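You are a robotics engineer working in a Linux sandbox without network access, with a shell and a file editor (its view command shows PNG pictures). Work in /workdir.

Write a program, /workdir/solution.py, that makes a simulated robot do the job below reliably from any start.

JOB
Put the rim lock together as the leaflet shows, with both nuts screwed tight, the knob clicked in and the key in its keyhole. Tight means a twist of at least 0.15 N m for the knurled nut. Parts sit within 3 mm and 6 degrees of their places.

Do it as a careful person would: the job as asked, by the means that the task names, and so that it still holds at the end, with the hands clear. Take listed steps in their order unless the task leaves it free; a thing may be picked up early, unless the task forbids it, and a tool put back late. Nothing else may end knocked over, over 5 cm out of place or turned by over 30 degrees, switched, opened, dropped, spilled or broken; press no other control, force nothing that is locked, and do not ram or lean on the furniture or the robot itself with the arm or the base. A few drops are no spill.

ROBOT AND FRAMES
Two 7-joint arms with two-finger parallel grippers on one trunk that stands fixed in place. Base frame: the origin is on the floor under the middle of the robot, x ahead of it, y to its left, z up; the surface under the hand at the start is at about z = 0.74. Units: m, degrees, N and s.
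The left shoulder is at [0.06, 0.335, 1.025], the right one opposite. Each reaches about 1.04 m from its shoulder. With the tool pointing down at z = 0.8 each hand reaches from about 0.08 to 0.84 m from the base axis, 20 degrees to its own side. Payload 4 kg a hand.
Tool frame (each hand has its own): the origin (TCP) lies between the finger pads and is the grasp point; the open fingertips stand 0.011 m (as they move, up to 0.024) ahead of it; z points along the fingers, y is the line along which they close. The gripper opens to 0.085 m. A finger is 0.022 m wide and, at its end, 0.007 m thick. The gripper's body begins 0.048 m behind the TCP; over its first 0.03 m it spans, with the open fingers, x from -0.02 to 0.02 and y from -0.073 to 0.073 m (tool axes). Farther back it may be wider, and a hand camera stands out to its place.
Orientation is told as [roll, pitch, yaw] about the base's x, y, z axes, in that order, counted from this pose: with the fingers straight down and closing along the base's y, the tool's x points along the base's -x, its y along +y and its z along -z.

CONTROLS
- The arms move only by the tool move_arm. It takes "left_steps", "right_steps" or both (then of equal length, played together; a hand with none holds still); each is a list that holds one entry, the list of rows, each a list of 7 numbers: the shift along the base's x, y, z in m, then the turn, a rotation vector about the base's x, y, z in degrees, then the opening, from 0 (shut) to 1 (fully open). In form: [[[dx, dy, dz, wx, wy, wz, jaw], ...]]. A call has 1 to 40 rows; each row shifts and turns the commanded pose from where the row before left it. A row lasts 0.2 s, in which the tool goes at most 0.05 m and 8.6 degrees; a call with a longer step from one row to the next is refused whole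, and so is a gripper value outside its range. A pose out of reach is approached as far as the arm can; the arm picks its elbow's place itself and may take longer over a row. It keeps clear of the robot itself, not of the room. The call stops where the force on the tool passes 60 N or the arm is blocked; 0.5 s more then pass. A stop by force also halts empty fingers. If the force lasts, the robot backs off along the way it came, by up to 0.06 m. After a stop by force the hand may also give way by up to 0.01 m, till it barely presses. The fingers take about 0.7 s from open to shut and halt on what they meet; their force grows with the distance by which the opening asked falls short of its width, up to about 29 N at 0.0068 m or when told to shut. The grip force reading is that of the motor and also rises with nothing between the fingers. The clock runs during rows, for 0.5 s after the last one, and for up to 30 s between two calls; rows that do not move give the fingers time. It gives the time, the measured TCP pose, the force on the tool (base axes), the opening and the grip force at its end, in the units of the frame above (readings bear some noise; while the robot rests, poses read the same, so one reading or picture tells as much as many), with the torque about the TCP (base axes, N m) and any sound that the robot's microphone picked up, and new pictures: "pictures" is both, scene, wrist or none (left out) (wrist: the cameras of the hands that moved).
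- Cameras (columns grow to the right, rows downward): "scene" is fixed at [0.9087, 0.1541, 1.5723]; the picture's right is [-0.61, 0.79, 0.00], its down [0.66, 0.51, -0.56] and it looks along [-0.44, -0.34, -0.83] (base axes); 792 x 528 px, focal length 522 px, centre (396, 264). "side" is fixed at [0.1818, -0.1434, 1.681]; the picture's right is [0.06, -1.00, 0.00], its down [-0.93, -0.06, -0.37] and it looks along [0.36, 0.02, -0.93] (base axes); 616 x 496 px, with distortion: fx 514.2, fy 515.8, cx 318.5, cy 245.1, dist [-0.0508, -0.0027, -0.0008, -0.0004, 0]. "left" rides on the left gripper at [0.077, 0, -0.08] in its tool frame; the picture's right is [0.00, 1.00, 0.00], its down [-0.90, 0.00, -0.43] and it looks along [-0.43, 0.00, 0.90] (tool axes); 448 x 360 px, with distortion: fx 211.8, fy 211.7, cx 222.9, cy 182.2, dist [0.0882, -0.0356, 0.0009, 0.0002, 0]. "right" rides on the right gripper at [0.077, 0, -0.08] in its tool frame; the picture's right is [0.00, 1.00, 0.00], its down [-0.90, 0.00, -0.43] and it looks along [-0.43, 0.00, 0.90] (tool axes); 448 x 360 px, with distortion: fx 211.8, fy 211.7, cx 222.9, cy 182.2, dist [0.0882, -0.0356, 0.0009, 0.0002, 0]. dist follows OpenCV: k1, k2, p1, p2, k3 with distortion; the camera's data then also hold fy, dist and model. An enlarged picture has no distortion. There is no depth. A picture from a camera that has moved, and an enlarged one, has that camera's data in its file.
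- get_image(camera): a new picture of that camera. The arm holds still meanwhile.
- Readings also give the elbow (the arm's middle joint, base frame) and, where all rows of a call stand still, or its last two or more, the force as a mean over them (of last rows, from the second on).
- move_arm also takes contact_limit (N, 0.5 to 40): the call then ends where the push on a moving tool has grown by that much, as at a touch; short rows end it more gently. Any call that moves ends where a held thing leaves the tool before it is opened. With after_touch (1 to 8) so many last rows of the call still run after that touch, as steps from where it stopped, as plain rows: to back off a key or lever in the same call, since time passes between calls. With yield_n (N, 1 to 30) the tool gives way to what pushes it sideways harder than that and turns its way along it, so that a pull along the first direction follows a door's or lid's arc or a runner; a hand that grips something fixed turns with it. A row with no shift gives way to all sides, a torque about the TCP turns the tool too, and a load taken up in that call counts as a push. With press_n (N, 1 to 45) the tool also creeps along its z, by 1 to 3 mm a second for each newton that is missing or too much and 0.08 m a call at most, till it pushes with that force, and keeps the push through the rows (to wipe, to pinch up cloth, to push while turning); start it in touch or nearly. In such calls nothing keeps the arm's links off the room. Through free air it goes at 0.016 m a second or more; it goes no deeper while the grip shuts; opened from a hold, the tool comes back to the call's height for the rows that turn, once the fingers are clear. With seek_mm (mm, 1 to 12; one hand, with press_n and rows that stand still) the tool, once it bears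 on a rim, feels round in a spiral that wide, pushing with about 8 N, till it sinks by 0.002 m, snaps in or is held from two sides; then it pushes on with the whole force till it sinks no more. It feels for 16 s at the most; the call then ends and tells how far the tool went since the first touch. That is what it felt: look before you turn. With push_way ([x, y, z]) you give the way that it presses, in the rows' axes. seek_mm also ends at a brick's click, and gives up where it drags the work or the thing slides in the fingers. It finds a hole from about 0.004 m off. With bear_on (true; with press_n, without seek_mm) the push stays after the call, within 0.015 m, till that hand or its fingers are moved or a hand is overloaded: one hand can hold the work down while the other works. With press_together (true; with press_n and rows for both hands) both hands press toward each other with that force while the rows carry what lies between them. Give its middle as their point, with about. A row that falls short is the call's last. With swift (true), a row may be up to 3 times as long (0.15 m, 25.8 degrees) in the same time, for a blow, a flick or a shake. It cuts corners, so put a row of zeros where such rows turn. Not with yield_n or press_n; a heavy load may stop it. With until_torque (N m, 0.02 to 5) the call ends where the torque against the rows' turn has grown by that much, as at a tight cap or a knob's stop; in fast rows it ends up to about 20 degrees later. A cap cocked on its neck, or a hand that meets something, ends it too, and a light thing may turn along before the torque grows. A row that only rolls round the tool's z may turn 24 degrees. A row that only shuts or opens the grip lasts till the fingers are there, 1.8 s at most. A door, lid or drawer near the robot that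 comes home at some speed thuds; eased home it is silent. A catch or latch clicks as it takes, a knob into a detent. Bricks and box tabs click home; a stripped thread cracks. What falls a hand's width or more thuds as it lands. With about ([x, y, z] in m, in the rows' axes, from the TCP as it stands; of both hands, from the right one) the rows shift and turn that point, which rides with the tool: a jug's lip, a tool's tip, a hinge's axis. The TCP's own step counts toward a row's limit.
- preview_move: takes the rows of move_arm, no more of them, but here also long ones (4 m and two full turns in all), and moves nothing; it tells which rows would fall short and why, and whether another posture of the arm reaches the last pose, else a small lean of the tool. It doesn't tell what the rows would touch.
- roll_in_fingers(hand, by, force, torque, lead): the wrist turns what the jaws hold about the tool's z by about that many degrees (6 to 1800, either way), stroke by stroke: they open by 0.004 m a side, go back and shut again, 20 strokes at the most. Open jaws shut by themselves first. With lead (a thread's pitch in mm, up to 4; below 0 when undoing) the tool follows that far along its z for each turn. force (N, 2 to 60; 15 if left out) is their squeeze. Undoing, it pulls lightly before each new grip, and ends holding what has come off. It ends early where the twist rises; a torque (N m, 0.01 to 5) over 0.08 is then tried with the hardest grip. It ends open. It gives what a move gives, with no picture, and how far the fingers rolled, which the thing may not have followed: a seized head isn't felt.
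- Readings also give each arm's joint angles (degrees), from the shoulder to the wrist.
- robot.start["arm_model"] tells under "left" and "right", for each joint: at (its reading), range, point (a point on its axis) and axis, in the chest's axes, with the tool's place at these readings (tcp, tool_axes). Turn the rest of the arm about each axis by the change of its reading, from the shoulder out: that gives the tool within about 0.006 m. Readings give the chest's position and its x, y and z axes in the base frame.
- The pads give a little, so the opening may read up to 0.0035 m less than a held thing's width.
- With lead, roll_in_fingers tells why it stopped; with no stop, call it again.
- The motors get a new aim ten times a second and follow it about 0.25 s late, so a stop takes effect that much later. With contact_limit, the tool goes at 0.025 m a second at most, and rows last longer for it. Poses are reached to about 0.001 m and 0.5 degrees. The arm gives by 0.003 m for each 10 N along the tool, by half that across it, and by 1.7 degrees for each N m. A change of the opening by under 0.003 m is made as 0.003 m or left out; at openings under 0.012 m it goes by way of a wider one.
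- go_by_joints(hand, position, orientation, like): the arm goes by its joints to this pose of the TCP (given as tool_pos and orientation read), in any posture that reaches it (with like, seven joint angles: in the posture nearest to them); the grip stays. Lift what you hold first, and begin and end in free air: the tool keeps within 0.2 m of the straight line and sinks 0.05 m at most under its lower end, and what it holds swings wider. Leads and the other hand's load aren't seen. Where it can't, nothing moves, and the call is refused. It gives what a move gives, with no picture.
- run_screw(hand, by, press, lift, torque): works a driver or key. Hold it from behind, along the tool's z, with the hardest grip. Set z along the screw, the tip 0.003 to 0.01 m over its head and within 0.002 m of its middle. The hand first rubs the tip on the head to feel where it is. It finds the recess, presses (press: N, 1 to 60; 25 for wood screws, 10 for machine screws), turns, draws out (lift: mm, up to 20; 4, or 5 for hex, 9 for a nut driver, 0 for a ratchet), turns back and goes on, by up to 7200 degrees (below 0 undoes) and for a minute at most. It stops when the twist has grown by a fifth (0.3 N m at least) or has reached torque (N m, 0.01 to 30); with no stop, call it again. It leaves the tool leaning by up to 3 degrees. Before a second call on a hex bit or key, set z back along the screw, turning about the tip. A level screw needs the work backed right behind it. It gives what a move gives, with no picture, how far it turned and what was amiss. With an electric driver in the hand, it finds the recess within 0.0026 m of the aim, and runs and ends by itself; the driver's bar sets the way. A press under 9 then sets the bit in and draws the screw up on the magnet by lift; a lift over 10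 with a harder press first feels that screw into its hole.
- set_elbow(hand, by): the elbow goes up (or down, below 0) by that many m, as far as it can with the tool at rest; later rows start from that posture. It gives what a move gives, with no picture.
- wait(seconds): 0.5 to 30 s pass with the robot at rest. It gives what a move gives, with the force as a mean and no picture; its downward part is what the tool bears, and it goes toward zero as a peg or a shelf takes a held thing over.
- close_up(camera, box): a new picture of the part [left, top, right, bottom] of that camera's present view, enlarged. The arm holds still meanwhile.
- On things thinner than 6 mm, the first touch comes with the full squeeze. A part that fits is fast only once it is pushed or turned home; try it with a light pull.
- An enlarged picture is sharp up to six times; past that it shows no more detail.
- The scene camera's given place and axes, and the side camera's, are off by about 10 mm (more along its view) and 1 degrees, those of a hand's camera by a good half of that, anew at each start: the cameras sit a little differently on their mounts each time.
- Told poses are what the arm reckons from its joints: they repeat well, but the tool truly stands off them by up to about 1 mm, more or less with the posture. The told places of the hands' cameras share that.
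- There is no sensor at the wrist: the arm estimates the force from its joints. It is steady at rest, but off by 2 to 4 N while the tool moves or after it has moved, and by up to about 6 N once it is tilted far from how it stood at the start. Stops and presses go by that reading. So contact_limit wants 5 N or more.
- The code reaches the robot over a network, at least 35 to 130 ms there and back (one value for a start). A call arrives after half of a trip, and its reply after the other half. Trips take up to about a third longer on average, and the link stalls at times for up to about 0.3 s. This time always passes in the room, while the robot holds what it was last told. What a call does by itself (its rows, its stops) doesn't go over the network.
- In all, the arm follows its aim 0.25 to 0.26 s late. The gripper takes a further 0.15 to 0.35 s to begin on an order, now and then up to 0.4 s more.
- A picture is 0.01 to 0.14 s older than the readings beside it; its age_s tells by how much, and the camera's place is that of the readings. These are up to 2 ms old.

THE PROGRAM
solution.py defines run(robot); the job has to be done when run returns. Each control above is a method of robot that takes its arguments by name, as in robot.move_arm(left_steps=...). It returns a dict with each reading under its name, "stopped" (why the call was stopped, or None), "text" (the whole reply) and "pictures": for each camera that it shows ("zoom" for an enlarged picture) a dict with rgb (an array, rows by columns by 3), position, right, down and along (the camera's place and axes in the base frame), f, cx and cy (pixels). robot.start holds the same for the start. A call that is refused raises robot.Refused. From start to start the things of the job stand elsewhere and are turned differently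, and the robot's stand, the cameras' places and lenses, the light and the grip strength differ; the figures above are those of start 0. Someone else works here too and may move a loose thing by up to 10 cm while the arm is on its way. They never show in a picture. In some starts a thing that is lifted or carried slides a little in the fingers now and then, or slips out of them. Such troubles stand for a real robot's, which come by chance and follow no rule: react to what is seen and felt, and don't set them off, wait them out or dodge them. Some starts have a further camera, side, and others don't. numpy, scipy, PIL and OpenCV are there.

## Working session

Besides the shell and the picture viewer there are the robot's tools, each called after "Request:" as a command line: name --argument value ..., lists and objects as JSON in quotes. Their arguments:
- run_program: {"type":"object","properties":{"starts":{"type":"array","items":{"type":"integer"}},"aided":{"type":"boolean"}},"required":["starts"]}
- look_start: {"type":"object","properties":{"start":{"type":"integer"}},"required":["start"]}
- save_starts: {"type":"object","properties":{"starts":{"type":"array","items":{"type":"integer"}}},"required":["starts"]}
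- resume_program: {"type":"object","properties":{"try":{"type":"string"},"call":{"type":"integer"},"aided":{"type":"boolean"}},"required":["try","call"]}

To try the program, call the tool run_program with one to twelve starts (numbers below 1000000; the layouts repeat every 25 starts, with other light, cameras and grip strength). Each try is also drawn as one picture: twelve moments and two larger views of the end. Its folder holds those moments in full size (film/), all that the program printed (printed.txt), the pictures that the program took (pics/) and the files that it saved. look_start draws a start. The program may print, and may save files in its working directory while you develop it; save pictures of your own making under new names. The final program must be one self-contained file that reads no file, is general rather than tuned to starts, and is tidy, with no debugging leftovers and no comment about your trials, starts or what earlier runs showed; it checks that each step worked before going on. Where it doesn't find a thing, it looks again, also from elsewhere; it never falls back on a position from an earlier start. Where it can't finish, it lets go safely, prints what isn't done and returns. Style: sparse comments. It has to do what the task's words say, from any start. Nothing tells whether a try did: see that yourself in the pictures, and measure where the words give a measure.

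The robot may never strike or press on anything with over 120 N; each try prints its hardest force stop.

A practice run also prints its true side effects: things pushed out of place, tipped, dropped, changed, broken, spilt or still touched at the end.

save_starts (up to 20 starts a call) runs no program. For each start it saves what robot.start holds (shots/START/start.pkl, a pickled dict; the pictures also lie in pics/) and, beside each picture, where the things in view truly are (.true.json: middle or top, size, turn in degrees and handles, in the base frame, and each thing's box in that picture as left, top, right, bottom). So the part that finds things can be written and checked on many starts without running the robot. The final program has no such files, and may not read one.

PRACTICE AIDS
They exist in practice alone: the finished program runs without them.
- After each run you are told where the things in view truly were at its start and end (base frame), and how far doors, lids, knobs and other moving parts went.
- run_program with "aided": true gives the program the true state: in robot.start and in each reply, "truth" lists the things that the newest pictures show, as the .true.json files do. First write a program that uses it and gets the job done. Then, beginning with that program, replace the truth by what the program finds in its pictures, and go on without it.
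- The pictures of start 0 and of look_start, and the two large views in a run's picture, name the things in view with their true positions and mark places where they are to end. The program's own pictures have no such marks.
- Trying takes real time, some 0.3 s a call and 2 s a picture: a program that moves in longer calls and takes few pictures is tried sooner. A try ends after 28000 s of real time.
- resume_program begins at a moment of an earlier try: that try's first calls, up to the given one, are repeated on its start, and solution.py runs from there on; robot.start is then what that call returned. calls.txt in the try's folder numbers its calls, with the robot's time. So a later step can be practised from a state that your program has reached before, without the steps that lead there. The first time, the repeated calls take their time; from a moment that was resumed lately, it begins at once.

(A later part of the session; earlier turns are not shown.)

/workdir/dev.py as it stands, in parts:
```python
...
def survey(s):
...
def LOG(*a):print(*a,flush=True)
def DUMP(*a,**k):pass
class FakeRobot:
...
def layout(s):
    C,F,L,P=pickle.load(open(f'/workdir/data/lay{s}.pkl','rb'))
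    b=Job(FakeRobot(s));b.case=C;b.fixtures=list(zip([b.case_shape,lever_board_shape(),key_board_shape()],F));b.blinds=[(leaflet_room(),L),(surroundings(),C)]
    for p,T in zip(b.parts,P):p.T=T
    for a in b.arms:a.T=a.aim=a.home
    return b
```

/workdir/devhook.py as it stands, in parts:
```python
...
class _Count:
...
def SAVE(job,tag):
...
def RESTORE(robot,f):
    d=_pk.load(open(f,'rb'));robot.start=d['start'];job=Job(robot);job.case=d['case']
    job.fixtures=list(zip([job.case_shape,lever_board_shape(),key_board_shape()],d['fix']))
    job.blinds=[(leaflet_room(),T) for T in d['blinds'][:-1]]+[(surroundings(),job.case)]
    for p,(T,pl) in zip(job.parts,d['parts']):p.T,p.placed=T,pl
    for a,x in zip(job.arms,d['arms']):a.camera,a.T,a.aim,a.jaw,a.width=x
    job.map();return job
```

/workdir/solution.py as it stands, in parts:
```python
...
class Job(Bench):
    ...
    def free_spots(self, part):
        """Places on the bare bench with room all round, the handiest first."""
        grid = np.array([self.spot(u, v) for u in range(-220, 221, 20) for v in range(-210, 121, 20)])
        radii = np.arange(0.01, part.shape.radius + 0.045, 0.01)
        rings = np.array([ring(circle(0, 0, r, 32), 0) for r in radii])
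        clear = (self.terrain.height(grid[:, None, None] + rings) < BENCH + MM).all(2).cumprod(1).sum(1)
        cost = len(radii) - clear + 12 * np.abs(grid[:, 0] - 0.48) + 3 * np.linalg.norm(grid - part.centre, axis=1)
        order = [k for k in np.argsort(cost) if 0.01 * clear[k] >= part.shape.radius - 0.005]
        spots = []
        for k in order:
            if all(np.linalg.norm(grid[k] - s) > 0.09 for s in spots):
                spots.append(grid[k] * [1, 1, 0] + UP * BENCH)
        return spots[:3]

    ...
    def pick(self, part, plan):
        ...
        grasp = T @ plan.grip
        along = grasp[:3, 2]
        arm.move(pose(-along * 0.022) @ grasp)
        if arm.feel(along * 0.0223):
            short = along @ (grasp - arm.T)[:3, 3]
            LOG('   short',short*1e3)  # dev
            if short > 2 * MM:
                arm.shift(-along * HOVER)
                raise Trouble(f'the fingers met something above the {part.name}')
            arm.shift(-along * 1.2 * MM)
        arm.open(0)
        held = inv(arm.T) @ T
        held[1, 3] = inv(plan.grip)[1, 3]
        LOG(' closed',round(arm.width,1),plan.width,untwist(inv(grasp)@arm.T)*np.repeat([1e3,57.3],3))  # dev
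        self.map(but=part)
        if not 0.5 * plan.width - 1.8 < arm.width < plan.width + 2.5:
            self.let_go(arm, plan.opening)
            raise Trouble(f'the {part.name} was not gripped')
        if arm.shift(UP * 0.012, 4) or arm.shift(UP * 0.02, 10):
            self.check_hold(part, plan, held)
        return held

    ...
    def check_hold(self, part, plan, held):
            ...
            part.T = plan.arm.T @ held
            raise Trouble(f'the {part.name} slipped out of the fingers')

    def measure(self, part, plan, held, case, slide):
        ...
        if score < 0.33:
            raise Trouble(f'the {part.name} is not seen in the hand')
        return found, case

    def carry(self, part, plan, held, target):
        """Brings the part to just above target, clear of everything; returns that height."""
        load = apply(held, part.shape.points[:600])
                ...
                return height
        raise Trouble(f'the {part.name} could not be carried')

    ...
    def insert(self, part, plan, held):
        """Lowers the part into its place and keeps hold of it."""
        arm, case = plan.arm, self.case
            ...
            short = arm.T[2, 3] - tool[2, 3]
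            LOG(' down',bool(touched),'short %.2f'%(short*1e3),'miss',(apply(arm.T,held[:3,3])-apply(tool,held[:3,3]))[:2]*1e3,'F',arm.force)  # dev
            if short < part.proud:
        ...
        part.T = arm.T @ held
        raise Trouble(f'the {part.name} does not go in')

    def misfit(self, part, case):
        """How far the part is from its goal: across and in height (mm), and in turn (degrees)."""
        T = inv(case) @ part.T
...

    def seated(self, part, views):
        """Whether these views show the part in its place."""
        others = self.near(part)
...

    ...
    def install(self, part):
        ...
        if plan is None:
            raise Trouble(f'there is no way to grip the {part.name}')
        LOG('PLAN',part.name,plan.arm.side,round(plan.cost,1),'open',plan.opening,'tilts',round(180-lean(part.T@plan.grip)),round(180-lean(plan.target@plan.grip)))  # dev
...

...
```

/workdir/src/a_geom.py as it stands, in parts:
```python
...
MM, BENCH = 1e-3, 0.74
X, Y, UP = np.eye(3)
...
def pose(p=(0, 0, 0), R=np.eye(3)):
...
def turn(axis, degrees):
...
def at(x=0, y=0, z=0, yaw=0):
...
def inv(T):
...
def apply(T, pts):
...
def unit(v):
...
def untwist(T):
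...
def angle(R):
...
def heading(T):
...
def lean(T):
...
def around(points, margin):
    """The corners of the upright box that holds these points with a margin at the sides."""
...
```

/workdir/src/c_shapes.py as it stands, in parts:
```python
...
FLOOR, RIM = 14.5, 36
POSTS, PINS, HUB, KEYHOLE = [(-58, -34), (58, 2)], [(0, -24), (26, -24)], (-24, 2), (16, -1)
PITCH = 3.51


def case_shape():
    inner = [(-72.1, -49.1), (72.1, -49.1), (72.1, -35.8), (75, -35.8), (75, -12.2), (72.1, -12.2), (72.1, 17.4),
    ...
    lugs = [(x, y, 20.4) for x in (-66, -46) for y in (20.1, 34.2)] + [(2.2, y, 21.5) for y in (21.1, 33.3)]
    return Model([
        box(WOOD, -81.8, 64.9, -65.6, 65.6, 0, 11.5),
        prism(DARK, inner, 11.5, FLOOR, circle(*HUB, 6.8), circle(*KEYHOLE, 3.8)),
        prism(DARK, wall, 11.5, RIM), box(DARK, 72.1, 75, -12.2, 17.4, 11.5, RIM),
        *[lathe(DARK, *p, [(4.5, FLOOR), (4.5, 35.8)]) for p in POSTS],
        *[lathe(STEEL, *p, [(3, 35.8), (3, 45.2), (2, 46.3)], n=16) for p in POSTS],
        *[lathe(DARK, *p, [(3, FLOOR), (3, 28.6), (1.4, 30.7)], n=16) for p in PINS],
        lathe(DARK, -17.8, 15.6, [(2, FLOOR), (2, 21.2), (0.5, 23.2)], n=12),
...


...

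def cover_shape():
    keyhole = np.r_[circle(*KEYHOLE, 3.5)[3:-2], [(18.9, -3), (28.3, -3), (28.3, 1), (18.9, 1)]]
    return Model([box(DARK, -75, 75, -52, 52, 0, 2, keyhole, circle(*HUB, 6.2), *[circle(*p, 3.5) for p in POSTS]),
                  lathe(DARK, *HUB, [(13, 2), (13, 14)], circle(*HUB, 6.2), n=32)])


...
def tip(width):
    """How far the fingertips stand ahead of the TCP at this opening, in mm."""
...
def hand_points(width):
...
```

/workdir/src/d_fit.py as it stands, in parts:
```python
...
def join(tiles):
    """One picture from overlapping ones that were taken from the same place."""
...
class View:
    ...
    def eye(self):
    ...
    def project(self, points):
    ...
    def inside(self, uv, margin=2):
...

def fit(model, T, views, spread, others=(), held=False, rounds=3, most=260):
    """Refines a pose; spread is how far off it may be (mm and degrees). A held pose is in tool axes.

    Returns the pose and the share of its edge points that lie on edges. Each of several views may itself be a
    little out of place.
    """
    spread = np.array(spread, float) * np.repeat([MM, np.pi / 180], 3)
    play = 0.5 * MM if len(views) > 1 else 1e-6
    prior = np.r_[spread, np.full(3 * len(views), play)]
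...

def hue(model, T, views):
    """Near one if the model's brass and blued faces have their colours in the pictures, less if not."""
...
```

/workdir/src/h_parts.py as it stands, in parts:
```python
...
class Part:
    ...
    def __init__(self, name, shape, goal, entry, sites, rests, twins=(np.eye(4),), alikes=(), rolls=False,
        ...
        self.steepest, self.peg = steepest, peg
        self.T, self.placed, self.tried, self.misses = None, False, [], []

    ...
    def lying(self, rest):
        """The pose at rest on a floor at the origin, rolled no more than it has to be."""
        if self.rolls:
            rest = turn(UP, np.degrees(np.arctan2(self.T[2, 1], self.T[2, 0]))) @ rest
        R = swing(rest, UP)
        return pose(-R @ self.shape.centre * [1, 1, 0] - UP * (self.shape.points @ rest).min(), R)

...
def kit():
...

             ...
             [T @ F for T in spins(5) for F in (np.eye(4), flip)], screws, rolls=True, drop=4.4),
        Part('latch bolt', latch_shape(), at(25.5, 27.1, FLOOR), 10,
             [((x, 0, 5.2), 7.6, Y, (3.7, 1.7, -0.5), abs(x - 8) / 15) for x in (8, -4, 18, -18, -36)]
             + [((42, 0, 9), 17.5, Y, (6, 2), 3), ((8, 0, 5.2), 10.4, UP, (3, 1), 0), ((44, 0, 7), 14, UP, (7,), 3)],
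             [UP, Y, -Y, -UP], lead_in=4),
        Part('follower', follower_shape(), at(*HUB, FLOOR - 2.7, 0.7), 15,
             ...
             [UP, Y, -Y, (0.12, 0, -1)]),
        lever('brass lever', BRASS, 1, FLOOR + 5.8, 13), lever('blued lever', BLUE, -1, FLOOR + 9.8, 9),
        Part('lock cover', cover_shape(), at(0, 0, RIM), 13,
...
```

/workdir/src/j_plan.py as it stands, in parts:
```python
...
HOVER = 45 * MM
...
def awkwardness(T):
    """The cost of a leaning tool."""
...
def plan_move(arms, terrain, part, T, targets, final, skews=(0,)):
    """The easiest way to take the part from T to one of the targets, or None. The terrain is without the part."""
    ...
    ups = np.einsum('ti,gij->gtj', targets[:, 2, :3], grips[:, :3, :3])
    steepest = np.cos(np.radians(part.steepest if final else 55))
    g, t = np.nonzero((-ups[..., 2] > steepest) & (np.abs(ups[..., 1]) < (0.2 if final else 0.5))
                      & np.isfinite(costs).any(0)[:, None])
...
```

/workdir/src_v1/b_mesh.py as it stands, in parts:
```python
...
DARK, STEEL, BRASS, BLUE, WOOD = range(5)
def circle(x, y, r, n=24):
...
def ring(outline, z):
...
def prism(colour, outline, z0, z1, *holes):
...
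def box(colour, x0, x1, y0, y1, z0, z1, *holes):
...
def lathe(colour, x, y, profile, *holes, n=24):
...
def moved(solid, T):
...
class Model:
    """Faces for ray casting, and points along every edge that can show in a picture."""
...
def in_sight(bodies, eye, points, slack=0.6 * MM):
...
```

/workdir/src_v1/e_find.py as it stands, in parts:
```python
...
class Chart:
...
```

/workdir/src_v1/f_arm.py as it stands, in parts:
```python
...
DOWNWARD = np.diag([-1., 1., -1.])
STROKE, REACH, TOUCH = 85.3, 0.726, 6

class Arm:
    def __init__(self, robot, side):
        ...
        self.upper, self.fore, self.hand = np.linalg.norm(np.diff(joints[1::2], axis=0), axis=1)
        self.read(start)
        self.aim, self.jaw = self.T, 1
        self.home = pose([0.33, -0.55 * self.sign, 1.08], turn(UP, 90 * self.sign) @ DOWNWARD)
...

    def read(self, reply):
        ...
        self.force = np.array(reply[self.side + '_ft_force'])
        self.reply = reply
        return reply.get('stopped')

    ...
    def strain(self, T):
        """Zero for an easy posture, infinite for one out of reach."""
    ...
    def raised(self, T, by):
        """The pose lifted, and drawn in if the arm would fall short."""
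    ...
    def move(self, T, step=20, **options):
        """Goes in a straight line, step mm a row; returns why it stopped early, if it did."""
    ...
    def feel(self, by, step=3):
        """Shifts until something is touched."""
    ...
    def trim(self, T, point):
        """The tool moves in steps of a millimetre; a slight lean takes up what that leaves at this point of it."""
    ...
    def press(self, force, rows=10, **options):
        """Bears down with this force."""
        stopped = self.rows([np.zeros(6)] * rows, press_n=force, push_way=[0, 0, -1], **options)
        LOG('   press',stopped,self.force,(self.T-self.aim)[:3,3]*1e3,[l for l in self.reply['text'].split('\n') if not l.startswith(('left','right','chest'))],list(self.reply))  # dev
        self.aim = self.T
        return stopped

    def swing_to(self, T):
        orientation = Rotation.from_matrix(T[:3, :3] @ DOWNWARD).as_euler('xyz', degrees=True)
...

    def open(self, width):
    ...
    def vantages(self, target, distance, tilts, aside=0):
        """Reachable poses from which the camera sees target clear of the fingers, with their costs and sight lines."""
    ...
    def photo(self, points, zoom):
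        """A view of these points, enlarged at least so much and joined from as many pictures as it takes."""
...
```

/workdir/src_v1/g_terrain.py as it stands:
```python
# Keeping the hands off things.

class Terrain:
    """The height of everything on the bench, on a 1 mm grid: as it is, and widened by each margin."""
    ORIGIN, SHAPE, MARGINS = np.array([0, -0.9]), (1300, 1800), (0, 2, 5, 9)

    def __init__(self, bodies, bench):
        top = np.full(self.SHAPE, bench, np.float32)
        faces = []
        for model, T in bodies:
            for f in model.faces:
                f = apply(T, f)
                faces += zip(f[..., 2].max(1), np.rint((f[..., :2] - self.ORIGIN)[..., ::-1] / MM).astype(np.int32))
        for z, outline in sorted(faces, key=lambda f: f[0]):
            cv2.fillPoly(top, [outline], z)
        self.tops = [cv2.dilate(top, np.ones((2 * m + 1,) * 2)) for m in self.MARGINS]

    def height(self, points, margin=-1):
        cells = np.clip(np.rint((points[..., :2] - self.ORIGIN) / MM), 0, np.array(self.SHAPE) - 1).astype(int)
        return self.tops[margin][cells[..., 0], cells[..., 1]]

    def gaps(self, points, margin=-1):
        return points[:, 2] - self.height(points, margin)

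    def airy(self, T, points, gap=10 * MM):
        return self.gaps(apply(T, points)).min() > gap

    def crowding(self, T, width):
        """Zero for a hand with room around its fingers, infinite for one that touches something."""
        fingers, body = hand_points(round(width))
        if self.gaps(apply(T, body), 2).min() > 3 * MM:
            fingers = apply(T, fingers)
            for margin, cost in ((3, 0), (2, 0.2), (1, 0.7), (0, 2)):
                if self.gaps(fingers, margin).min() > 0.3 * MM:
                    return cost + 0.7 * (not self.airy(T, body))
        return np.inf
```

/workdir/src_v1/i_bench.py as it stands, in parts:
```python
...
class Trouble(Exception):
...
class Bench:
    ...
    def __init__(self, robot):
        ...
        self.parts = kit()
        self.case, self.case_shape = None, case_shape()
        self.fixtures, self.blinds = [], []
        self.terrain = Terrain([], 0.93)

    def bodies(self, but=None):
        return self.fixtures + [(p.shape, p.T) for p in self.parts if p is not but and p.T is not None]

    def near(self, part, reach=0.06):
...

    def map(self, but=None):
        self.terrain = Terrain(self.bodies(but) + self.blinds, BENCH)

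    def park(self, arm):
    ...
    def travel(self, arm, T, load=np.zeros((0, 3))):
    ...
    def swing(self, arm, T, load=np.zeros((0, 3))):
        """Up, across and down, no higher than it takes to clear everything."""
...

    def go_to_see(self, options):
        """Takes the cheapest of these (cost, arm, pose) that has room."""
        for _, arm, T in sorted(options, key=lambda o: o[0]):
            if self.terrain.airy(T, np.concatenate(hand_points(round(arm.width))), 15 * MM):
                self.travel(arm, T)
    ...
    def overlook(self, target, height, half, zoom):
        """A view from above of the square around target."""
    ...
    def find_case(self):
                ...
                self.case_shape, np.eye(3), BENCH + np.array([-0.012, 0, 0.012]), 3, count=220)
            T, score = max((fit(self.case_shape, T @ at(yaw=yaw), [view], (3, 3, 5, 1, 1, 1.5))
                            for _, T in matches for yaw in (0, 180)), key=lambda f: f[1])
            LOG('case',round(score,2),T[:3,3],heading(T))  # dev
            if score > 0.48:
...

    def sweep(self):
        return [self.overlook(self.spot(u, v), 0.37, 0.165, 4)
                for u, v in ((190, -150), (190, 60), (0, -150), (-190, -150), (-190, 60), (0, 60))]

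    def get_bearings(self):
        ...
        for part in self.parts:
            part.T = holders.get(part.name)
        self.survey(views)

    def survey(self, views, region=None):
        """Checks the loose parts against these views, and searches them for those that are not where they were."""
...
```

```bash
cd /workdir && export OMP_NUM_THREADS=1 OPENBLAS_NUM_THREADS=1 && python3 - <<'E'
def sub(f,a,b):
    s=open(f).read();assert s.count(a)==1,(f,a,s.count(a));open(f,'w').write(s.replace(a,b))
# shapes
f='src/c_shapes.py'
sub(f,'def case_shape():','def case_shape(closed=False):')
sub(f,'''    return Model([
        box(WOOD, -81.8, 64.9, -65.6, 65.6, 0, 11.5),
        prism(DARK, inner, 11.5, FLOOR, circle(*HUB, 6.8), circle(*KEYHOLE, 3.8)),
        prism(DARK, wall, 11.5, RIM), box(DARK, 72.1, 75, -12.2, 17.4, 11.5, RIM),
        *[lathe(DARK, *p, [(4.5, FLOOR), (4.5, 35.8)]) for p in POSTS],
        *[lathe(STEEL, *p, [(3, 35.8), (3, 45.2), (2, 46.3)], n=16) for p in POSTS],
''','''    outside = [box(WOOD, -81.8, 64.9, -65.6, 65.6, 0, 11.5),
               *[lathe(STEEL, *p, [(3, 35.8), (3, 45.2), (2, 46.3)], n=16) for p in POSTS]]
    if closed:
        return Model([*outside, box(DARK, -75, 75, -52, 52, 11.5, RIM), *[moved(s, at(z=RIM)) for s in cover_solids()]])
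    return Model([
        *outside, prism(DARK, inner, 11.5, FLOOR, circle(*HUB, 6.8), circle(*KEYHOLE, 3.8)),
        prism(DARK, wall, 11.5, RIM), box(DARK, 72.1, 75, -12.2, 17.4, 11.5, RIM),
        *[lathe(DARK, *p, [(4.5, FLOOR), (4.5, 35.8)]) for p in POSTS],
''')
sub(f,'def cover_shape():','def cover_solids():')
sub(f,'''    return Model([box(DARK, -75, 75, -52, 52, 0, 2, keyhole, circle(*HUB, 6.2), *[circle(*p, 3.5) for p in POSTS]),
                  lathe(DARK, *HUB, [(13, 2), (13, 14)], circle(*HUB, 6.2), n=32)])''','''    return [box(DARK, -75, 75, -52, 52, 0, 2, keyhole, circle(*HUB, 6.2), *[circle(*p, 3.5) for p in POSTS]),
            lathe(DARK, *HUB, [(13, 2), (13, 14)], circle(*HUB, 6.2), n=32)]''')
f='src/h_parts.py'
sub(f,"cover_shape()","Model(cover_solids())")
sub(f,"self.T, self.placed, self.tried, self.misses = None, False, [], []","self.T, self.holder, self.placed, self.attempts, self.tried, self.misses = None, None, False, 0, [], []")
sub(f,"lead_in=4)","lead_in=6)")
sub(f,'''        if self.rolls:
            rest = turn(UP, np.degrees(np.arctan2(self.T[2, 1], self.T[2, 0]))) @ rest
        R = swing(rest, UP)
''','''        if self.rolls:
            rest = turn(UP, np.degrees(np.arctan2(self.T[2, 1], self.T[2, 0]))) @ rest
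        R = swing(unit(rest), UP)
''')
# fit
f='src/d_fit.py'
sub(f,"held=False, rounds=3, most=260):","held=False, rounds=3, most=260, play=0.5):")
sub(f,'''Each of several views may itself be a
    little out of place.''','''Each of several views may itself be
    out of place by play.''')
sub(f,"play = 0.5 * MM if len(views) > 1 else 1e-6","play = play * MM if len(views) > 1 else 1e-6")
# terrain
f='src/g_terrain.py'
sub(f,'''for m in self.MARGINS]
''','''for m in self.MARGINS]
        self.tops.insert(-1, cv2.erode(top, np.ones((5, 5))))
''') if 0 else None
open(f,'w').write('''# Keeping the hands off things.

class Terrain:
    """The height of everything on the bench, on a 1 mm grid, with the things widened by each margin."""
    ORIGIN, SHAPE, MARGINS = np.array([0, -0.9]), (1300, 1800), (-2, 0, 2, 5, 9)

    def __init__(self, bodies, bench):
        top = np.full(self.SHAPE, bench, np.float32)
        faces = []
        for model, T in bodies:
            for f in model.faces:
                f = apply(T, f)
                faces += zip(f[..., 2].max(1), np.rint((f[..., :2] - self.ORIGIN)[..., ::-1] / MM).astype(np.int32))
        for z, outline in sorted(faces, key=lambda f: f[0]):
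            cv2.fillPoly(top, [outline], z)
        self.tops = {m: (cv2.dilate if m > 0 else cv2.erode)(top, np.ones((2 * abs(m) + 1,) * 2)) for m in self.MARGINS}

    def height(self, points, margin=9):
        cells = np.clip(np.rint((points[..., :2] - self.ORIGIN) / MM), 0, np.array(self.SHAPE) - 1).astype(int)
        return self.tops[margin][cells[..., 0], cells[..., 1]]

    def gap(self, points, margin=9):
        return (points[:, 2] - self.height(points, margin)).min()

    def fall(self, points):
        """How far these points would fall to rest; less than zero if they are sunk in."""
        most = self.gap(points, -2)
        return most if most < 3 * MM else max(self.gap(points, 2), 0)

    def airy(self, T, points, gap=10 * MM):
        return self.gap(apply(T, points)) > gap

    def crowding(self, T, width):
        """Zero for a hand with room around its fingers, infinite for one that touches something."""
        fingers, body = hand_points(round(width))
        if self.gap(apply(T, body), 5) > 3 * MM:
            fingers = apply(T, fingers)
            for margin, cost in ((9, 0), (5, 0.2), (2, 0.7), (0, 2)):
                if self.gap(fingers, margin) > 0.3 * MM:
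                    return cost + 0.7 * (not self.airy(T, body))
        return np.inf


''')
f='src/j_plan.py'
sub(f,"part.steepest if final else 55","part.steepest if final else 56")
sub(f,"(0.2 if final else 0.5)","(0.2 if final else 0.85)")
# arm
f='src/f_arm.py'
sub(f,"STROKE, REACH, TOUCH = 85.3, 0.726, 6","STROKE, REACH, TOUCH = 85.3, 0.729, 6")
sub(f,'''        self.read(start)
''','''        self.heard = ''
        self.read(start)
''')
sub(f,'''        self.reply = reply
''','''        self.reply = reply  # dev
        self.heard += str(reply.get('heard') or '')
''')
sub(f,"[l for l in self.reply['text'].split('\\n') if not l.startswith(('left','right','chest'))],list(self.reply))","[l for l in self.reply['text'].split('\\n') if not l.startswith(('left','right','chest'))])")
sub(f,'''    def swing_to(self, T):''','''    def roll(self, by, torque):
        """Screws on what the fingers hold, or off if by is below zero; returns why it stopped."""
        stopped = self.read(self.robot.roll_in_fingers(hand=self.side, by=by, force=20, torque=torque,
                                                       lead=THREAD if by > 0 else -THREAD))
        LOG('   roll',by,stopped,self.T[:3,3]*1e3,self.width,self.force,[l for l in self.reply['text'].split('\\n') if not l.startswith(('left','right','chest'))])  # dev
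        self.aim = self.T
        return stopped or ''

    def swing_to(self, T):''')
sub('src/c_shapes.py','PITCH = 3.51','PITCH, THREAD = 3.51, 1')
# bench
f='src/i_bench.py'
sub(f,'''        self.case, self.case_shape = None, case_shape()
''','''        self.spring, self.latch, self.follower, *_, self.cover = self.parts[:7]
        self.nuts, (self.knob, self.key) = self.parts[7:9], self.parts[9:]
        self.case, self.case_shape, self.closed_shape = None, case_shape(), case_shape(closed=True)
''')
sub(f,'''    def bodies(self, but=None):
        return self.fixtures + [(p.shape, p.T) for p in self.parts if p is not but and p.T is not None]
''','''    def bodies(self, *but):
        return self.fixtures + [(p.shape, p.T) for p in self.parts if p not in but and p.T is not None]

    def loose(self, *but):
        return [p for p in self.parts if p not in but and p.T is not None and not p.placed]
''')
sub(f,'''    def map(self, but=None):
        self.terrain = Terrain(self.bodies(but) + self.blinds, BENCH)''','''    def map(self, *but):
        self.terrain = Terrain(self.bodies(*but) + self.blinds, BENCH)''')
sub(f,'''            part.T = holders.get(part.name)
''','''            part.T = part.holder = holders.get(part.name)
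''')
s=open(f).read();a=s.index('    def survey(self')
s=s[:a]+'''    def survey(self, views, region=None, wanted=None):
        """Checks the loose parts against these views, and searches them for those that are not where they were."""
        if region is None:
            region = np.array([self.spot(u, v) for u in (-340, 360) for v in (-290, 240)])
        for part in self.loose():
            showing = [v for v in views if v.inside(v.project(part.points)[0]).mean() > 0.9]
            if showing:
                T, score = fit(part.shape, part.T, showing, (1.5, 1.5, 0.7, 1, 1, 2), self.near(part))
                LOG(' check',part.name,round(score,2),(apply(T,part.shape.centre)-part.centre)*1e3)  # dev
                part.T = T if score > 0.33 else None
        for part in sorted(self.parts, key=lambda p: -p.shape.radius - 0.01 * (p in self.nuts)):
            if part.T is None:
                chart = Chart(views, region, 1.25 * MM, self.bodies(), self.blinds)
                T, score = self.search(part, chart, 4, 0.48)
                LOG(' found',part.name,round(score,2),*([apply(inv(self.case)@T,part.shape.centre)*1e3,'up',T[2,:3]] if score else []))  # dev
                part.T = T if score > (0.22 if part is wanted else 0.36) else None
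        for v in views:DUMP('survey',v,self)  # dev
        self.map()

    def search(self, part, chart, most, enough):
        """The pose in which the part best explains the chart's edges."""
        model, others = part.shape, self.bodies(part)
        ground = Terrain(others, BENCH)

        def judge(T, tilt=3):
            centre = apply(T, model.centre)
            near = [(m, P) for m, P in others if np.linalg.norm(apply(P, m.centre) - centre) < m.radius + 0.08]
            T, score = fit(model, T, chart.views, (1.5, 1.5, 1.5, tilt, tilt, 4), near, most=160)
            score *= all(np.linalg.norm(centre - p.centre) > 8 * MM for p in self.loose(part))
            score *= 0.7 ** sum(np.linalg.norm(centre - miss) < 8 * MM for miss in part.misses)
            score *= 0.8 ** (ground.fall(apply(T, model.points[:800])) > 5 * MM)
            return T, score * hue(model, T, chart.views)

        best = np.eye(4), -1
        for floors in (0, 8, 15), (22, 30, 38):
            for k, rest in enumerate(part.rests):
                matches = chart.matches(model, swing(rest, UP), BENCH + np.array(floors) * MM, most)
                fits = [judge(T) for _, T in matches]
                first, _ = likeliest(fits)
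                T, score = likeliest(fits + [judge(first @ A) for A in part.alikes])
                if 0.18 < score < enough:
                    T, score = likeliest([(T, score)] + [judge(L, 5) for L in leaning(model, T)])
                LOG('      ',floors[0],k,np.round([f[1] for f in fits],2),round(score,2))  # dev
                best = likeliest([best, (T, score * (0.87 if k or floors[0] else 1))])
                if best[1] > enough:
                    return best
        return best

    def close_looks(self, part, margin):
        """Two near views of the part from unlike directions."""
        views, others = [], self.near(part)
        samples = part.points[:40] + UP * MM
        for _ in range(2):
            options = []
            for arm in self.arms if not views else [arm]:
                poses, costs, lines = arm.vantages(part.centre, 0.16 + part.shape.radius, (0, 15, 28, 40))
                for line in np.unique(lines.round(6), axis=0):
                    same = np.abs(lines - line).max(1) < 1e-5
                    costs[same] += 4 * (1 - in_sight(others, part.centre - 0.2 * line, samples).mean())
                if views:
                    costs += 5 * np.maximum(0.8 - np.linalg.norm(lines - unit(part.centre - views[0].eye), axis=1), 0)
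                options += [(cost + 0.4 * arm.parked, arm, T) for cost, T in zip(costs, poses)]
            arm = self.go_to_see(options)
            views.append(arm.photo(around(part.points, margin), 3))
        return views

    def inspect(self, part):
        """Measures how the part lies; false if it is not where it was thought to be."""
        self.map()
        views, model, others = self.close_looks(part, 12 * MM), part.shape, self.near(part)
        ground = Terrain(self.bodies(part), BENCH)
        fits = [fit(model, T, views, (2, 2, 2, 5, 5, 5), others, rounds=4) for T in [part.T] + leaning(model, part.T)]
        T, score = likeliest(fits)
        if score < 0.6 or T[2, :3] @ part.rests[0] < 0.9 and not part.rolls:
            found, _ = self.search(part, Chart(views, around(part.points, 0.02), 0.8 * MM, others, self.blinds), 2, 0.65)
            T, score = likeliest([(T, score), fit(model, found, views, (1, 1, 1, 4, 4, 4), others)])
        T, score = likeliest([(T, score)] + [fit(model, T @ A, views, (1, 1, 1, 3, 3, 5), others) for A in part.alikes])
        fall = ground.fall(apply(T, model.points[:800]))
        if abs(fall) < 6 * MM:
            settled, support = fit(model, pose(-UP * fall) @ T, views, (1, 1, 0.3, 1.5, 1.5, 1.5), others)
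            T, score = (settled, support) if support > score - 0.06 else (T, score)
        score *= hue(model, T, views)
        LOG(' inspect',part.name,round(score,2),np.round([f[1] for f in fits],2),apply(inv(self.case)@T,model.centre)*1e3,'moved',(apply(T,model.centre)-part.centre)*1e3,'up',T[2,:3],'fall %.1f %.1f'%(fall*1e3,ground.fall(apply(T, model.points[:800]))*1e3))  # dev
        part.T = T
        for v in views:DUMP('inspect '+part.name,v,self)  # dev
        return score > 0.43

    def locate(self, part):
        """Looks where the part was last, then around there, then everywhere."""
        last = None if part.T is None else part.centre * [1, 1, 0] + UP * BENCH
        for attempt in range(5):
            if part.T is not None:
                guess = part.centre
                if self.inspect(part):
                    return self.map()
                part.misses.append(guess)
            part.T = None
            if attempt in (0, 2) and last is not None:
                shifts = np.array([[1], [-1]]) * (0.07 * X if attempt else 0.04 * Y)
                self.survey([self.overlook(last + shift, 0.36, 0.17, 4) for shift in shifts], around(last, 0.18), part)
            elif attempt < 4:
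                self.survey(self.sweep(attempt), wanted=part)
        raise Trouble(f'the {part.name} was not found')


'''
s=s.replace('''    def sweep(self):
        return [self.overlook(self.spot(u, v), 0.37, 0.165, 4)
''','''    def sweep(self, wider=0):
        return [self.overlook(self.spot(u * (1 + wider / 12), v * (1 + wider / 12)), 0.37, 0.165, 4)
''')
s=s.replace('''            T, score = max((fit(self.case_shape, T @ at(yaw=yaw), [view], (3, 3, 5, 1, 1, 1.5))
                            for _, T in matches for yaw in (0, 180)), key=lambda f: f[1])
''','''            T, score = likeliest(fit(self.case_shape, T @ at(yaw=yaw), [view], (3, 3, 5, 1, 1, 1.5))
                                 for _, T in matches for yaw in (0, 180))
''')
open(f,'w').write(s)
sub('src/d_fit.py','def hue(','''def likeliest(fits):
    return max(fits, key=lambda f: f[1])


def leaning(model, T):
    """The pose tipped to four sides."""
    middle, level = pose(apply(T, model.centre)), turn(UP, heading(T))
    return [middle @ pose(R=turn(axis, a)) @ inv(middle) @ T for axis in level.T[:2] for a in (-18, 18)]


def hue(''')
E
cat > src/k_job.py <<'E'
# Moving parts.

class Hands(Bench):
    held = None

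    def goals(self, part):
        return np.array([self.case @ pose(UP * part.drop) @ part.goal @ twin for twin in part.twins])

    def plan_home(self, part, T):
        return plan_move(self.arms, self.terrain, part, T, self.goals(part), True)

    def free_spots(self, part):
        """Places on the bare bench with room all round, the handiest first."""
        grid = np.array([self.spot(u, v) for u in range(-220, 241, 20) for v in range(-210, 121, 20)])
        radii = np.arange(0.01, part.shape.radius + 0.045, 0.01)
        rings = np.array([ring(circle(0, 0, r, 32), 0) for r in radii])
        clear = (self.terrain.height(grid[:, None, None] + rings) < BENCH + MM).all(2).cumprod(1).sum(1)
        cost = len(radii) - clear + 12 * np.abs(grid[:, 0] - 0.48) + 3 * np.linalg.norm(grid - part.centre, axis=1)
        spots = []
        for k in np.argsort(cost):
            if 0.01 * clear[k] >= part.shape.radius - 0.015 and all(np.linalg.norm(grid[k] - s) > 0.09 for s in spots):
                spots.append(grid[k] * [1, 1, 0] + UP * BENCH)
        return spots[:3]

    def resting_places(self, part):
        """Sets of poses in which to leave the part, best first: the right way up, about to fall that way, or not."""
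        if part is self.key:
            yield np.array([part.holder])
            ways = [[(rest, 0) for rest in part.rests[1:]]]
        else:
            ways = [[(rest, 0)] for rest in part.rests]
            if part.T[2, 2] < 0.5 and not part.rolls and part is not self.follower:
                ways.insert(1, [(np.array(up), lift * MM) for side in (-1, 1)
                                for up, lift in (((0.95 * side, 0, 0.31), 0), ((0, 0.59 * side, 0.81), 16))])
        for way, spot in itertools.product(ways, self.free_spots(part)):
            yield np.array([pose(spot + UP * lift, turn(UP, a)) @ part.lying(up)
                            for up, lift in way for a in range(0, 360, 30)])

    def plan_aside(self, part):
        """A move to a free place, and whether the part can go from there to its goal."""
        fallback = None
        for targets in self.resting_places(part):
            if fallback and targets[0, 2, :3] @ fallback.target[2, :3] < 0.99:
                break
            while len(targets):
                plan = plan_move(self.arms, self.terrain, part, part.T, targets, False)
                if plan is None or plan.cost > 8:
                    plan = plan_move(self.arms, self.terrain, part, part.T, targets, False, (0, -20, 20, -40, 40))
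                if plan is None:
                    break
                fallback = fallback or plan
                onward = self.plan_home(part, plan.target)
                if onward and onward.cost < 6:
                    return plan, True
                targets = targets[np.abs(targets - plan.target).max((1, 2)) > 0.6]
        return fallback, False

    def grasp(self, part, plan):
        """Shuts the fingers on the part."""
        arm, others = plan.arm, self.near(part)
        self.map()
        self.travel(arm, part.T @ plan.approach @ pose(-UP * HOVER))
        arm.open(plan.opening)
        view = arm.photo(around(part.points, 6 * MM), 3)
        T, score = fit(part.shape, part.T, [view], (1.3, 1.3, 0.3, 0.5, 0.5, 1.5), others)
        off = np.linalg.norm(apply(T, part.shape.centre) - part.centre)
        LOG(' hover',round(score,2),(apply(T,part.shape.centre)-part.centre)*1e3,round(angle(inv(part.T)@T),1))  # dev
        part.T = T
        DUMP('hover '+part.name,view,self)  # dev
        part.tried.append(plan.grip)
        if score < 0.36 or off > 3.5 * MM:
            raise Trouble(f'the {part.name} is not where it was')
        tool = T @ plan.approach
        along = tool[:3, 2]
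        arm.move(pose(-along * 0.03) @ tool)
        if arm.feel(along * 0.0303):
            short = along @ (tool - arm.T)[:3, 3]
            LOG('   short',short*1e3)  # dev
            if short > 2 * MM:
                arm.shift(-along * (HOVER - short))
                raise Trouble(f'the fingers met something above the {part.name}')
            arm.shift(-along * 1.2 * MM)
        arm.open(0)
        self.held = inv(arm.T) @ tool @ inv(plan.grip)
        self.held[1, 3] = inv(plan.grip)[1, 3]
        part.T = arm.T @ self.held
        LOG(' closed',round(arm.width,1),plan.width,untwist(inv(tool)@arm.T)*np.repeat([1e3,57.3],3))  # dev
        self.map(part)
        if not 0.5 * plan.width - 1.8 < arm.width < plan.width + 3:
            self.let_go(arm, plan.opening)
            raise Trouble(f'the {part.name} was not gripped')

    def lift(self, part, plan):
        for height, step in (0.012, 4), (0.02, 5):
            stopped = plan.arm.shift(UP * height, step, contact_limit=14)
            self.check_hold(part, plan)
            if stopped:
                plan.arm.feel(UP * (part.T @ plan.grip - plan.arm.T)[2, 3])
                self.let_go(plan.arm, plan.opening)
                raise Trouble(f'the {part.name} does not come free')

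    def let_go(self, arm, opening):
        self.held = None
        arm.open(opening)
        arm.shift(-arm.aim[:3, 2] * 0.015, 5)
        arm.move(arm.raised(arm.aim, HOVER - 0.015))

    def release(self, part, plan):
        """Opens no wider than there is room for."""
        part.T = plan.arm.T @ self.held
        roomy = (w for w in plan.width + np.array([9, 5]) if self.terrain.crowding(plan.arm.T, w) < 2)
        self.let_go(plan.arm, next(roomy, plan.width + 3))

    def check_hold(self, part, plan):
        if plan.arm.width < 0.5 * plan.width - 1.8:
            T, self.held = plan.arm.T @ self.held, None
            part.T = pose(-UP * max(self.terrain.fall(apply(T, part.shape.points[:800])), 0)) @ T
            raise Trouble(f'the {part.name} slipped out of the fingers')

    def fit_case(self, view, case, *extra):
        """Where the case is by this one view; the arm's reckoning is not quite the same in any two postures."""
        model = self.closed_shape if self.cover.placed else self.case_shape
        others = [(p.shape, case @ inv(self.case) @ p.T) for p in self.parts if p.placed and p is not self.cover]
        seen, score = fit(model, case, [view], (1, 1, 0.5, 0.12, 0.12, 0.3), [*others, *extra], most=500)
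        LOG(' case',round(score,2),untwist(inv(case)@seen)*np.repeat([1e3,57.3],3))  # dev
        return seen if score > 0.35 else case

    def measure(self, part, plan, case=None):
        """Finds how the part sits in the hand and, if one is given, corrects the case's pose by the same picture."""
        arm, model = plan.arm, part.shape
        wanted = around(apply(arm.T @ self.held, model.points[:800]), 8 * MM)
        if case is not None:
            wanted = np.r_[wanted, np.clip(around(apply(plan.target, model.centre), 0.045),
                                           *around(apply(case, self.case_shape.corners), 0)[[0, -1]])]
        view = arm.photo(wanted, 2.6)
        self.check_hold(part, plan)
        options = dict(held=True, rounds=4, most=400)
        found, score = fit(model, self.held, [view], (0.6, 0.3, 0.15, 0.4, 1.2, 0.6), **options)
        for slid in (3, 1, 2, 2, 6, 3), (7, 1.5, 5, 4, 16, 6):
            T, support = fit(model, self.held, [view], slid, **options)
            moved_by = np.linalg.norm(apply(T, model.corners) - apply(found, model.corners), axis=1).max()
            LOG('   slid',round(score,2),round(support,2),round(moved_by*1e3,2))  # dev
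            if support > score + (0.01 if moved_by > 1.6 * MM else 0.06):
                found, score = T, support
            if score > 0.6:
                break
        LOG(' held',round(score,2),(apply(found,model.centre)-apply(self.held,model.centre))*1e3,untwist(found@inv(self.held))[3:]*57.3)  # dev
        if case is not None:
            case = self.fit_case(view, case, (model, arm.T @ found))
        DUMP('held '+part.name,view,local=case,held=(self.parts.index(part),found))  # dev
        if score > 0.33:
            self.held = found
        elif case is not None:
            raise Trouble(f'the {part.name} is not seen in the hand')
        return case

    def carry(self, part, plan, target):
        """Brings the part to just above target, clear of everything; returns that height."""
        load = apply(self.held, part.shape.points[:600])
        points = np.concatenate([*hand_points(round(plan.width)), load])
        tool = target @ inv(self.held)
        height = next((h for h in np.arange(0.015, 0.2, 0.002)
                       if self.terrain.airy(pose(UP * h) @ tool, points, 7 * MM)), 0.2)
        for _ in range(3):
            stopped = self.travel(plan.arm, pose(UP * height) @ tool, load)
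            self.check_hold(part, plan)
            if not stopped:
                return height
        raise Trouble(f'the {part.name} could not be carried')

    def set_down(self, part, plan, target):
        arm = plan.arm
        height = self.carry(part, plan, target)
        self.measure(part, plan)
        tool = target @ inv(self.held)
        if np.isinf(arm.strain(tool)):
            tool = pose(-UP * height) @ arm.aim
        arm.move(pose(UP * height) @ tool, 5)
        arm.feel(-UP * (height + 2 * MM), 2)
        self.check_hold(part, plan)
        self.release(part, plan)

    def insert(self, part, plan):
        """Lowers the part into its place and keeps hold of it."""
        arm, lead_in = plan.arm, pose(X * part.lead_in)
        seat = lead_in @ inv(self.case) @ plan.target
        height = self.carry(part, plan, self.case @ seat)
        case = self.measure(part, plan, self.case)

        def tool(above, tweak=np.eye(4)):
            T = pose(UP * above) @ case @ tweak @ seat @ inv(self.held)
            if np.isinf(arm.strain(T)) or angle(inv(T) @ plan.target @ plan.grip) > (4 if part in self.nuts else 14):
                raise Trouble(f'the {part.name} has turned in the fingers')
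            return T

        if height > part.entry + 4 * MM:
            arm.move(tool(height), 5)
            if arm.feel(UP * (part.entry - height)):
                arm.shift(UP * 4 * MM)
        middle = pose(part.goal[:3, 3])
        for x, y, yaw in (0, 0, 0), (0, 0, 0), (0.6, 0.7, 8), (-0.6, -0.7, -8), (0.6, -0.7, 16), (-0.6, 0.7, -16):
            tweak = middle @ at(x, y, 0, yaw * (part is self.knob)) @ inv(middle)
            if 'OFFSET' in globals():tweak=at(*OFFSET.get(part.name,()))@tweak  # dev
            arm.move(tool(part.entry), 3)
            case = self.measure(part, plan, case)
            aim = tool(0) @ inv(case @ seat @ inv(self.held)) @ case @ tweak @ seat @ inv(self.held)
            arm.move(pose(UP * part.entry) @ aim, 3)
            if part not in self.nuts:
                arm.trim(pose(UP * part.entry) @ aim, self.held[:3, 3])
            short = self.lower(part, plan, aim)
            if short < part.proud:
                if part.lead_in:
                    arm.shift(UP * 1.2 * MM - case[:3, 0] * part.lead_in, 1)
                return
            arm.shift(UP * (part.entry - short), 3)
        raise Trouble(f'the {part.name} does not go in')

    def lower(self, part, plan, tool):
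        """Goes down till the part bears on something, and feels for a peg's hole; returns how far it falls short."""
        arm, past = plan.arm, (not part.drop) * 2 * MM
        for may_seek in part.peg, False:
            touched = arm.feel(UP * (tool[2, 3] - past - arm.aim[2, 3]), 2)
            self.check_hold(part, plan)
            short = arm.T[2, 3] - tool[2, 3]
            LOG(' down',bool(touched),'short %.2f'%(short*1e3),'miss',(apply(arm.T,self.held[:3,3])-apply(tool,self.held[:3,3]))[:2]*1e3,'F',arm.force)  # dev
            if not (may_seek and touched and short > (1.2 * MM if part is self.follower else part.proud - 0.6 * MM)):
                break
            arm.press(8, seek_mm=2.5)
        return short


# The job.

class Job(Hands):
    def misfit(self, part):
        """How far the part is from its goal: across and in height (mm), and in turn (degrees)."""
        T = inv(self.case) @ part.T
        shift = (apply(T, part.shape.centre) - apply(part.goal, part.shape.centre)) / MM
        if part is self.spring:
            shift[0] /= 2
        skew = angle(inv(part.goal) @ T)
        if part.rolls:
            cosine = T[:3, 2] @ part.goal[:3, 2]
            skew = np.degrees(np.arccos(min(1, abs(cosine) if part is self.spring else cosine)))
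        LOG(' misfit',part.name,shift,round(skew,1))  # dev
        return np.hypot(*shift[:2]), shift[2], skew

    def seated(self, part, views):
        """Whether these views show the part in its place."""
        guess = min((self.case @ part.goal @ twin for twin in part.twins), key=lambda T: angle(inv(T) @ part.T))
        part.placed, others = False, self.near(part)
        for view in views:
            view.T = self.case @ inv(self.fit_case(view, self.case, (part.shape, guess))) @ view.T
        guesses = [guess, part.T] + [guess @ A for A in part.alikes if part is not self.knob]
        part.T, score = likeliest(fit(part.shape, T, views, (1.2, 1.2, 0.6 * len(views), 1.5, 1.5, 2), others, play=0.15)
                                  for T in guesses)
        for v in views:DUMP('seated '+part.name,v,self)  # dev
        across, height, skew = self.misfit(part)
        LOG(' seated',round(score,2))  # dev
        return score > 0.36 and across < 2 and abs(height) < 1.8 and skew < 5

    def review(self, part):
        self.map()
        return self.seated(part, self.close_looks(part, 0.03))

    def confirm(self, part, arm):
        """Looks from where the hand is and, if that leaves a doubt, from two other sides."""
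        return self.seated(part, [arm.photo(around(part.points, 0.025), 2.6)]) or self.review(part)

    def tighten(self, part, plan):
        """Screws the nut down; true if its twist rose with the nut on the cover."""
        arm = plan.arm
        for _ in range(5):
            stopped = arm.roll(1800, TIGHT)
            height = (arm.T @ self.held - self.case @ part.goal)[2, 3]
            LOG('   height',height*1e3)  # dev
            if stopped or height < -4 * MM:
                break
        self.release(part, plan)
        return 'torque asked' in stopped

    def click(self, part):
        """Presses the knob home with shut fingers; true once it has been heard to snap in."""
        self.map()
        top = apply(part.T, UP * part.shape.hi[2])
        poses = np.array([pose(top, turn(UP, yaw) @ turn(Y, tilt) @ DOWNWARD) @ pose(-UP * (tip(0) + 25) * MM)
                          for yaw in range(0, 360, 30) for tilt in (0, -8, 8)])
        costs = [arm.strain(poses) + 8 * awkwardness(poses) + arm.parked for arm in self.arms]
        arm = self.go_to_see([(cost, arm, T) for arm, row in zip(self.arms, costs) for cost, T in zip(row, poses)
                              if np.isfinite(cost)], gap=0)
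        arm.open(0)
        if arm.feel(arm.aim[:3, 2] * 0.032, 2):
            for force in 28, 38:
                arm.press(force)
                if self.snapped():
                    break
        arm.move(arm.raised(arm.aim, HOVER), 5)
        return arm

    def snapped(self):
        return any(sound in arm.heard for arm in self.arms for sound in ('snap', 'click'))

    def in_the_way(self, other, part):
        """Whether a loose part lies in the case, or under any of this one's place."""
        u, v, _ = apply(inv(self.case), other.centre) / MM
        room = np.concatenate([apply(self.case @ pose(X * x) @ part.goal, part.shape.points) for x in (0, part.lead_in)])
        return (abs(u) < 73 and abs(v) < 50) or Terrain([(other.shape, other.T)], 0).gap(room, 5) < 2 * MM

    def transfer(self, part, plan, final):
        """Takes the part to the plan's target; if that fails with the part in hand, it goes back where it lay."""
        LOG('PLAN' if final else 'ASIDE',part.name,plan.arm.side,round(plan.cost,1),'open',plan.width,round(plan.opening,1),'tilts',round(180-lean(part.T@plan.approach)),round(180-lean(plan.target@plan.grip)),'skew',round(angle(inv(plan.grip)@plan.approach)),'to',apply(inv(self.case)@plan.target,part.shape.centre)*1e3,plan.target[2,:3])  # dev
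        self.grasp(part, plan)
        origin = part.T
        try:
            self.lift(part, plan)
            if final:
                self.insert(part, plan)
            else:
                self.set_down(part, plan, plan.target)
        except Trouble:
            if self.held is not None:
                self.set_down(part, plan, origin)
            raise

    def clear_away(self, part):
        self.locate(part)
        self.map(part)
        plan, _ = self.plan_aside(part)
        if plan is None:
            raise Trouble(f'the {part.name} is in the way and cannot be gripped')
        self.transfer(part, plan, False)

    def plan_or_prepare(self, part):
        """A plan that takes the part to its goal; or None, after a move that should make one possible."""
        for other in self.loose(part):
            if self.in_the_way(other, part):
                return self.clear_away(other)
        self.map(part)
        plan = self.plan_home(part, part.T)
        if plan and plan.cost < 7:
            return plan
        aside, helps = self.plan_aside(part)
        if helps and (plan is None or aside.cost < plan.cost - 2):
            return self.transfer(part, aside, False)
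        if plan:
            return plan
        for other in self.loose(part):
            self.map(part, other)
            close = np.linalg.norm(other.centre - part.centre) < 0.12
            if self.plan_home(part, part.T) or close and aside is None and self.plan_aside(part)[0]:
                return self.clear_away(other)
        if aside is None:
            raise Trouble(f'there is no way to grip the {part.name}')
        return self.transfer(part, aside, False)

    def install(self, part):
        """One try at one step of the leaflet; true if the step is done."""
        self.locate(part)
        across, height, skew = self.misfit(part)
        started = across < 3 and skew < 7 and height < (9 if part in self.nuts else 4.5)
        if started and part not in self.nuts and part is not self.knob and self.review(part):
            return True
        if part is self.knob and started:
            arm = self.click(part)
            return self.confirm(part, arm) and (self.snapped() or part.attempts > 3)
        plan = self.plan_or_prepare(part)
        if plan is None:
            return False
        if part is self.knob:
            for arm in self.arms:
                arm.heard = ''
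        if started and part in self.nuts:
            self.grasp(part, plan)
        else:
            self.transfer(part, plan, True)
        if part in self.nuts:
            tight = self.tighten(part, plan)
            return self.confirm(part, plan.arm) and tight
        self.release(part, plan)
        if part is self.knob:
            arm = self.click(part)
            return self.confirm(part, arm) and self.snapped()
        return self.confirm(part, plan.arm)

    def assemble(self):
        while part := next((p for p in self.parts if not p.placed), None):
            SAVE(self,part.name)  # dev
            part.attempts += 1
            if part.attempts > 9:
                raise Trouble(f'the {part.name} could not be put in its place')
            try:
                part.placed = self.install(part)
                if part.placed:
                    for earlier in self.looked_over_after(part):
                        earlier.placed = self.review(earlier)
            except Trouble as trouble:
                print(f'Trying again: {trouble}.')

    def looked_over_after(self, part):
        """The parts that lie loose in the case and may have been shifted by then."""
        return {'latch bolt': [self.spring], 'blued lever': self.parts[:3]}.get(part.name, [])

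    def stand_clear(self):
        for arm in self.arms:
            if self.held is not None and not arm.parked:
                arm.feel(-UP * 0.15, 2)
                self.let_go(arm, arm.width + 10)
        self.map() if self.fixtures else None
        for arm in self.arms:
            self.park(arm)


def run(robot):
    robot=_Count(robot,globals().get('CALL',0))  # dev
    job = Job(robot)
    try:
        if 'RESUME' in globals():job=RESTORE(robot,RESUME);job.get_bearings=lambda:0  # dev
        job.get_bearings()
        job.assemble()
    except (Trouble, robot.Refused) as trouble:
        print(f'Giving up: {trouble}.')
    job.stand_clear()
    undone = [part.name for part in job.parts if not part.placed]
    print('Not in place: ' + ', '.join(undone) + '.' if undone else 'The lock is assembled.')
E
python3 - <<'E'
def sub(f,a,b):
    s=open(f).read();assert s.count(a)==1,(f,a,s.count(a));open(f,'w').write(s.replace(a,b))
sub('/workdir/src/c_shapes.py','PITCH, THREAD = 3.51, 1','PITCH, THREAD, TIGHT = 3.51, 1, 0.3')
sub('/workdir/src/i_bench.py','def go_to_see(self, options):','def go_to_see(self, options, gap=15 * MM):')
sub('/workdir/src/i_bench.py','round(arm.width))), 15 * MM):','round(arm.width))), gap):')
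sub('/workdir/devhook.py',"for p,(T,pl) in zip(job.parts,d['parts']):p.T,p.placed=T,pl","for p,(T,pl) in zip(job.parts,d['parts']):p.T,p.placed=T,pl\n    job.key.holder=d['fix'][2]@at(25.7, 26, 7.6) @ pose(R=turn(Y, 4))")
sub('/workdir/dev.py',"    for a in b.arms:a.T=a.aim=a.home","    b.key.holder=b.key.T\n    for a in b.arms:a.T=a.aim=a.home")
E
./build devhook.py; grep -n "def \|^class " src/k_job.py | wc -l; ./py -c "
from dev import *
a=Arm(FakeRobot(0),'left');print(a.upper,a.fore,a.hand,a.upper+a.fore,a.shoulder)"
```

```text
1809 solution.py
35
0.4207663106322615 0.3144985621344276 0.30950001615509115 0.7352648727666891 [0.06  0.33  1.025]
```

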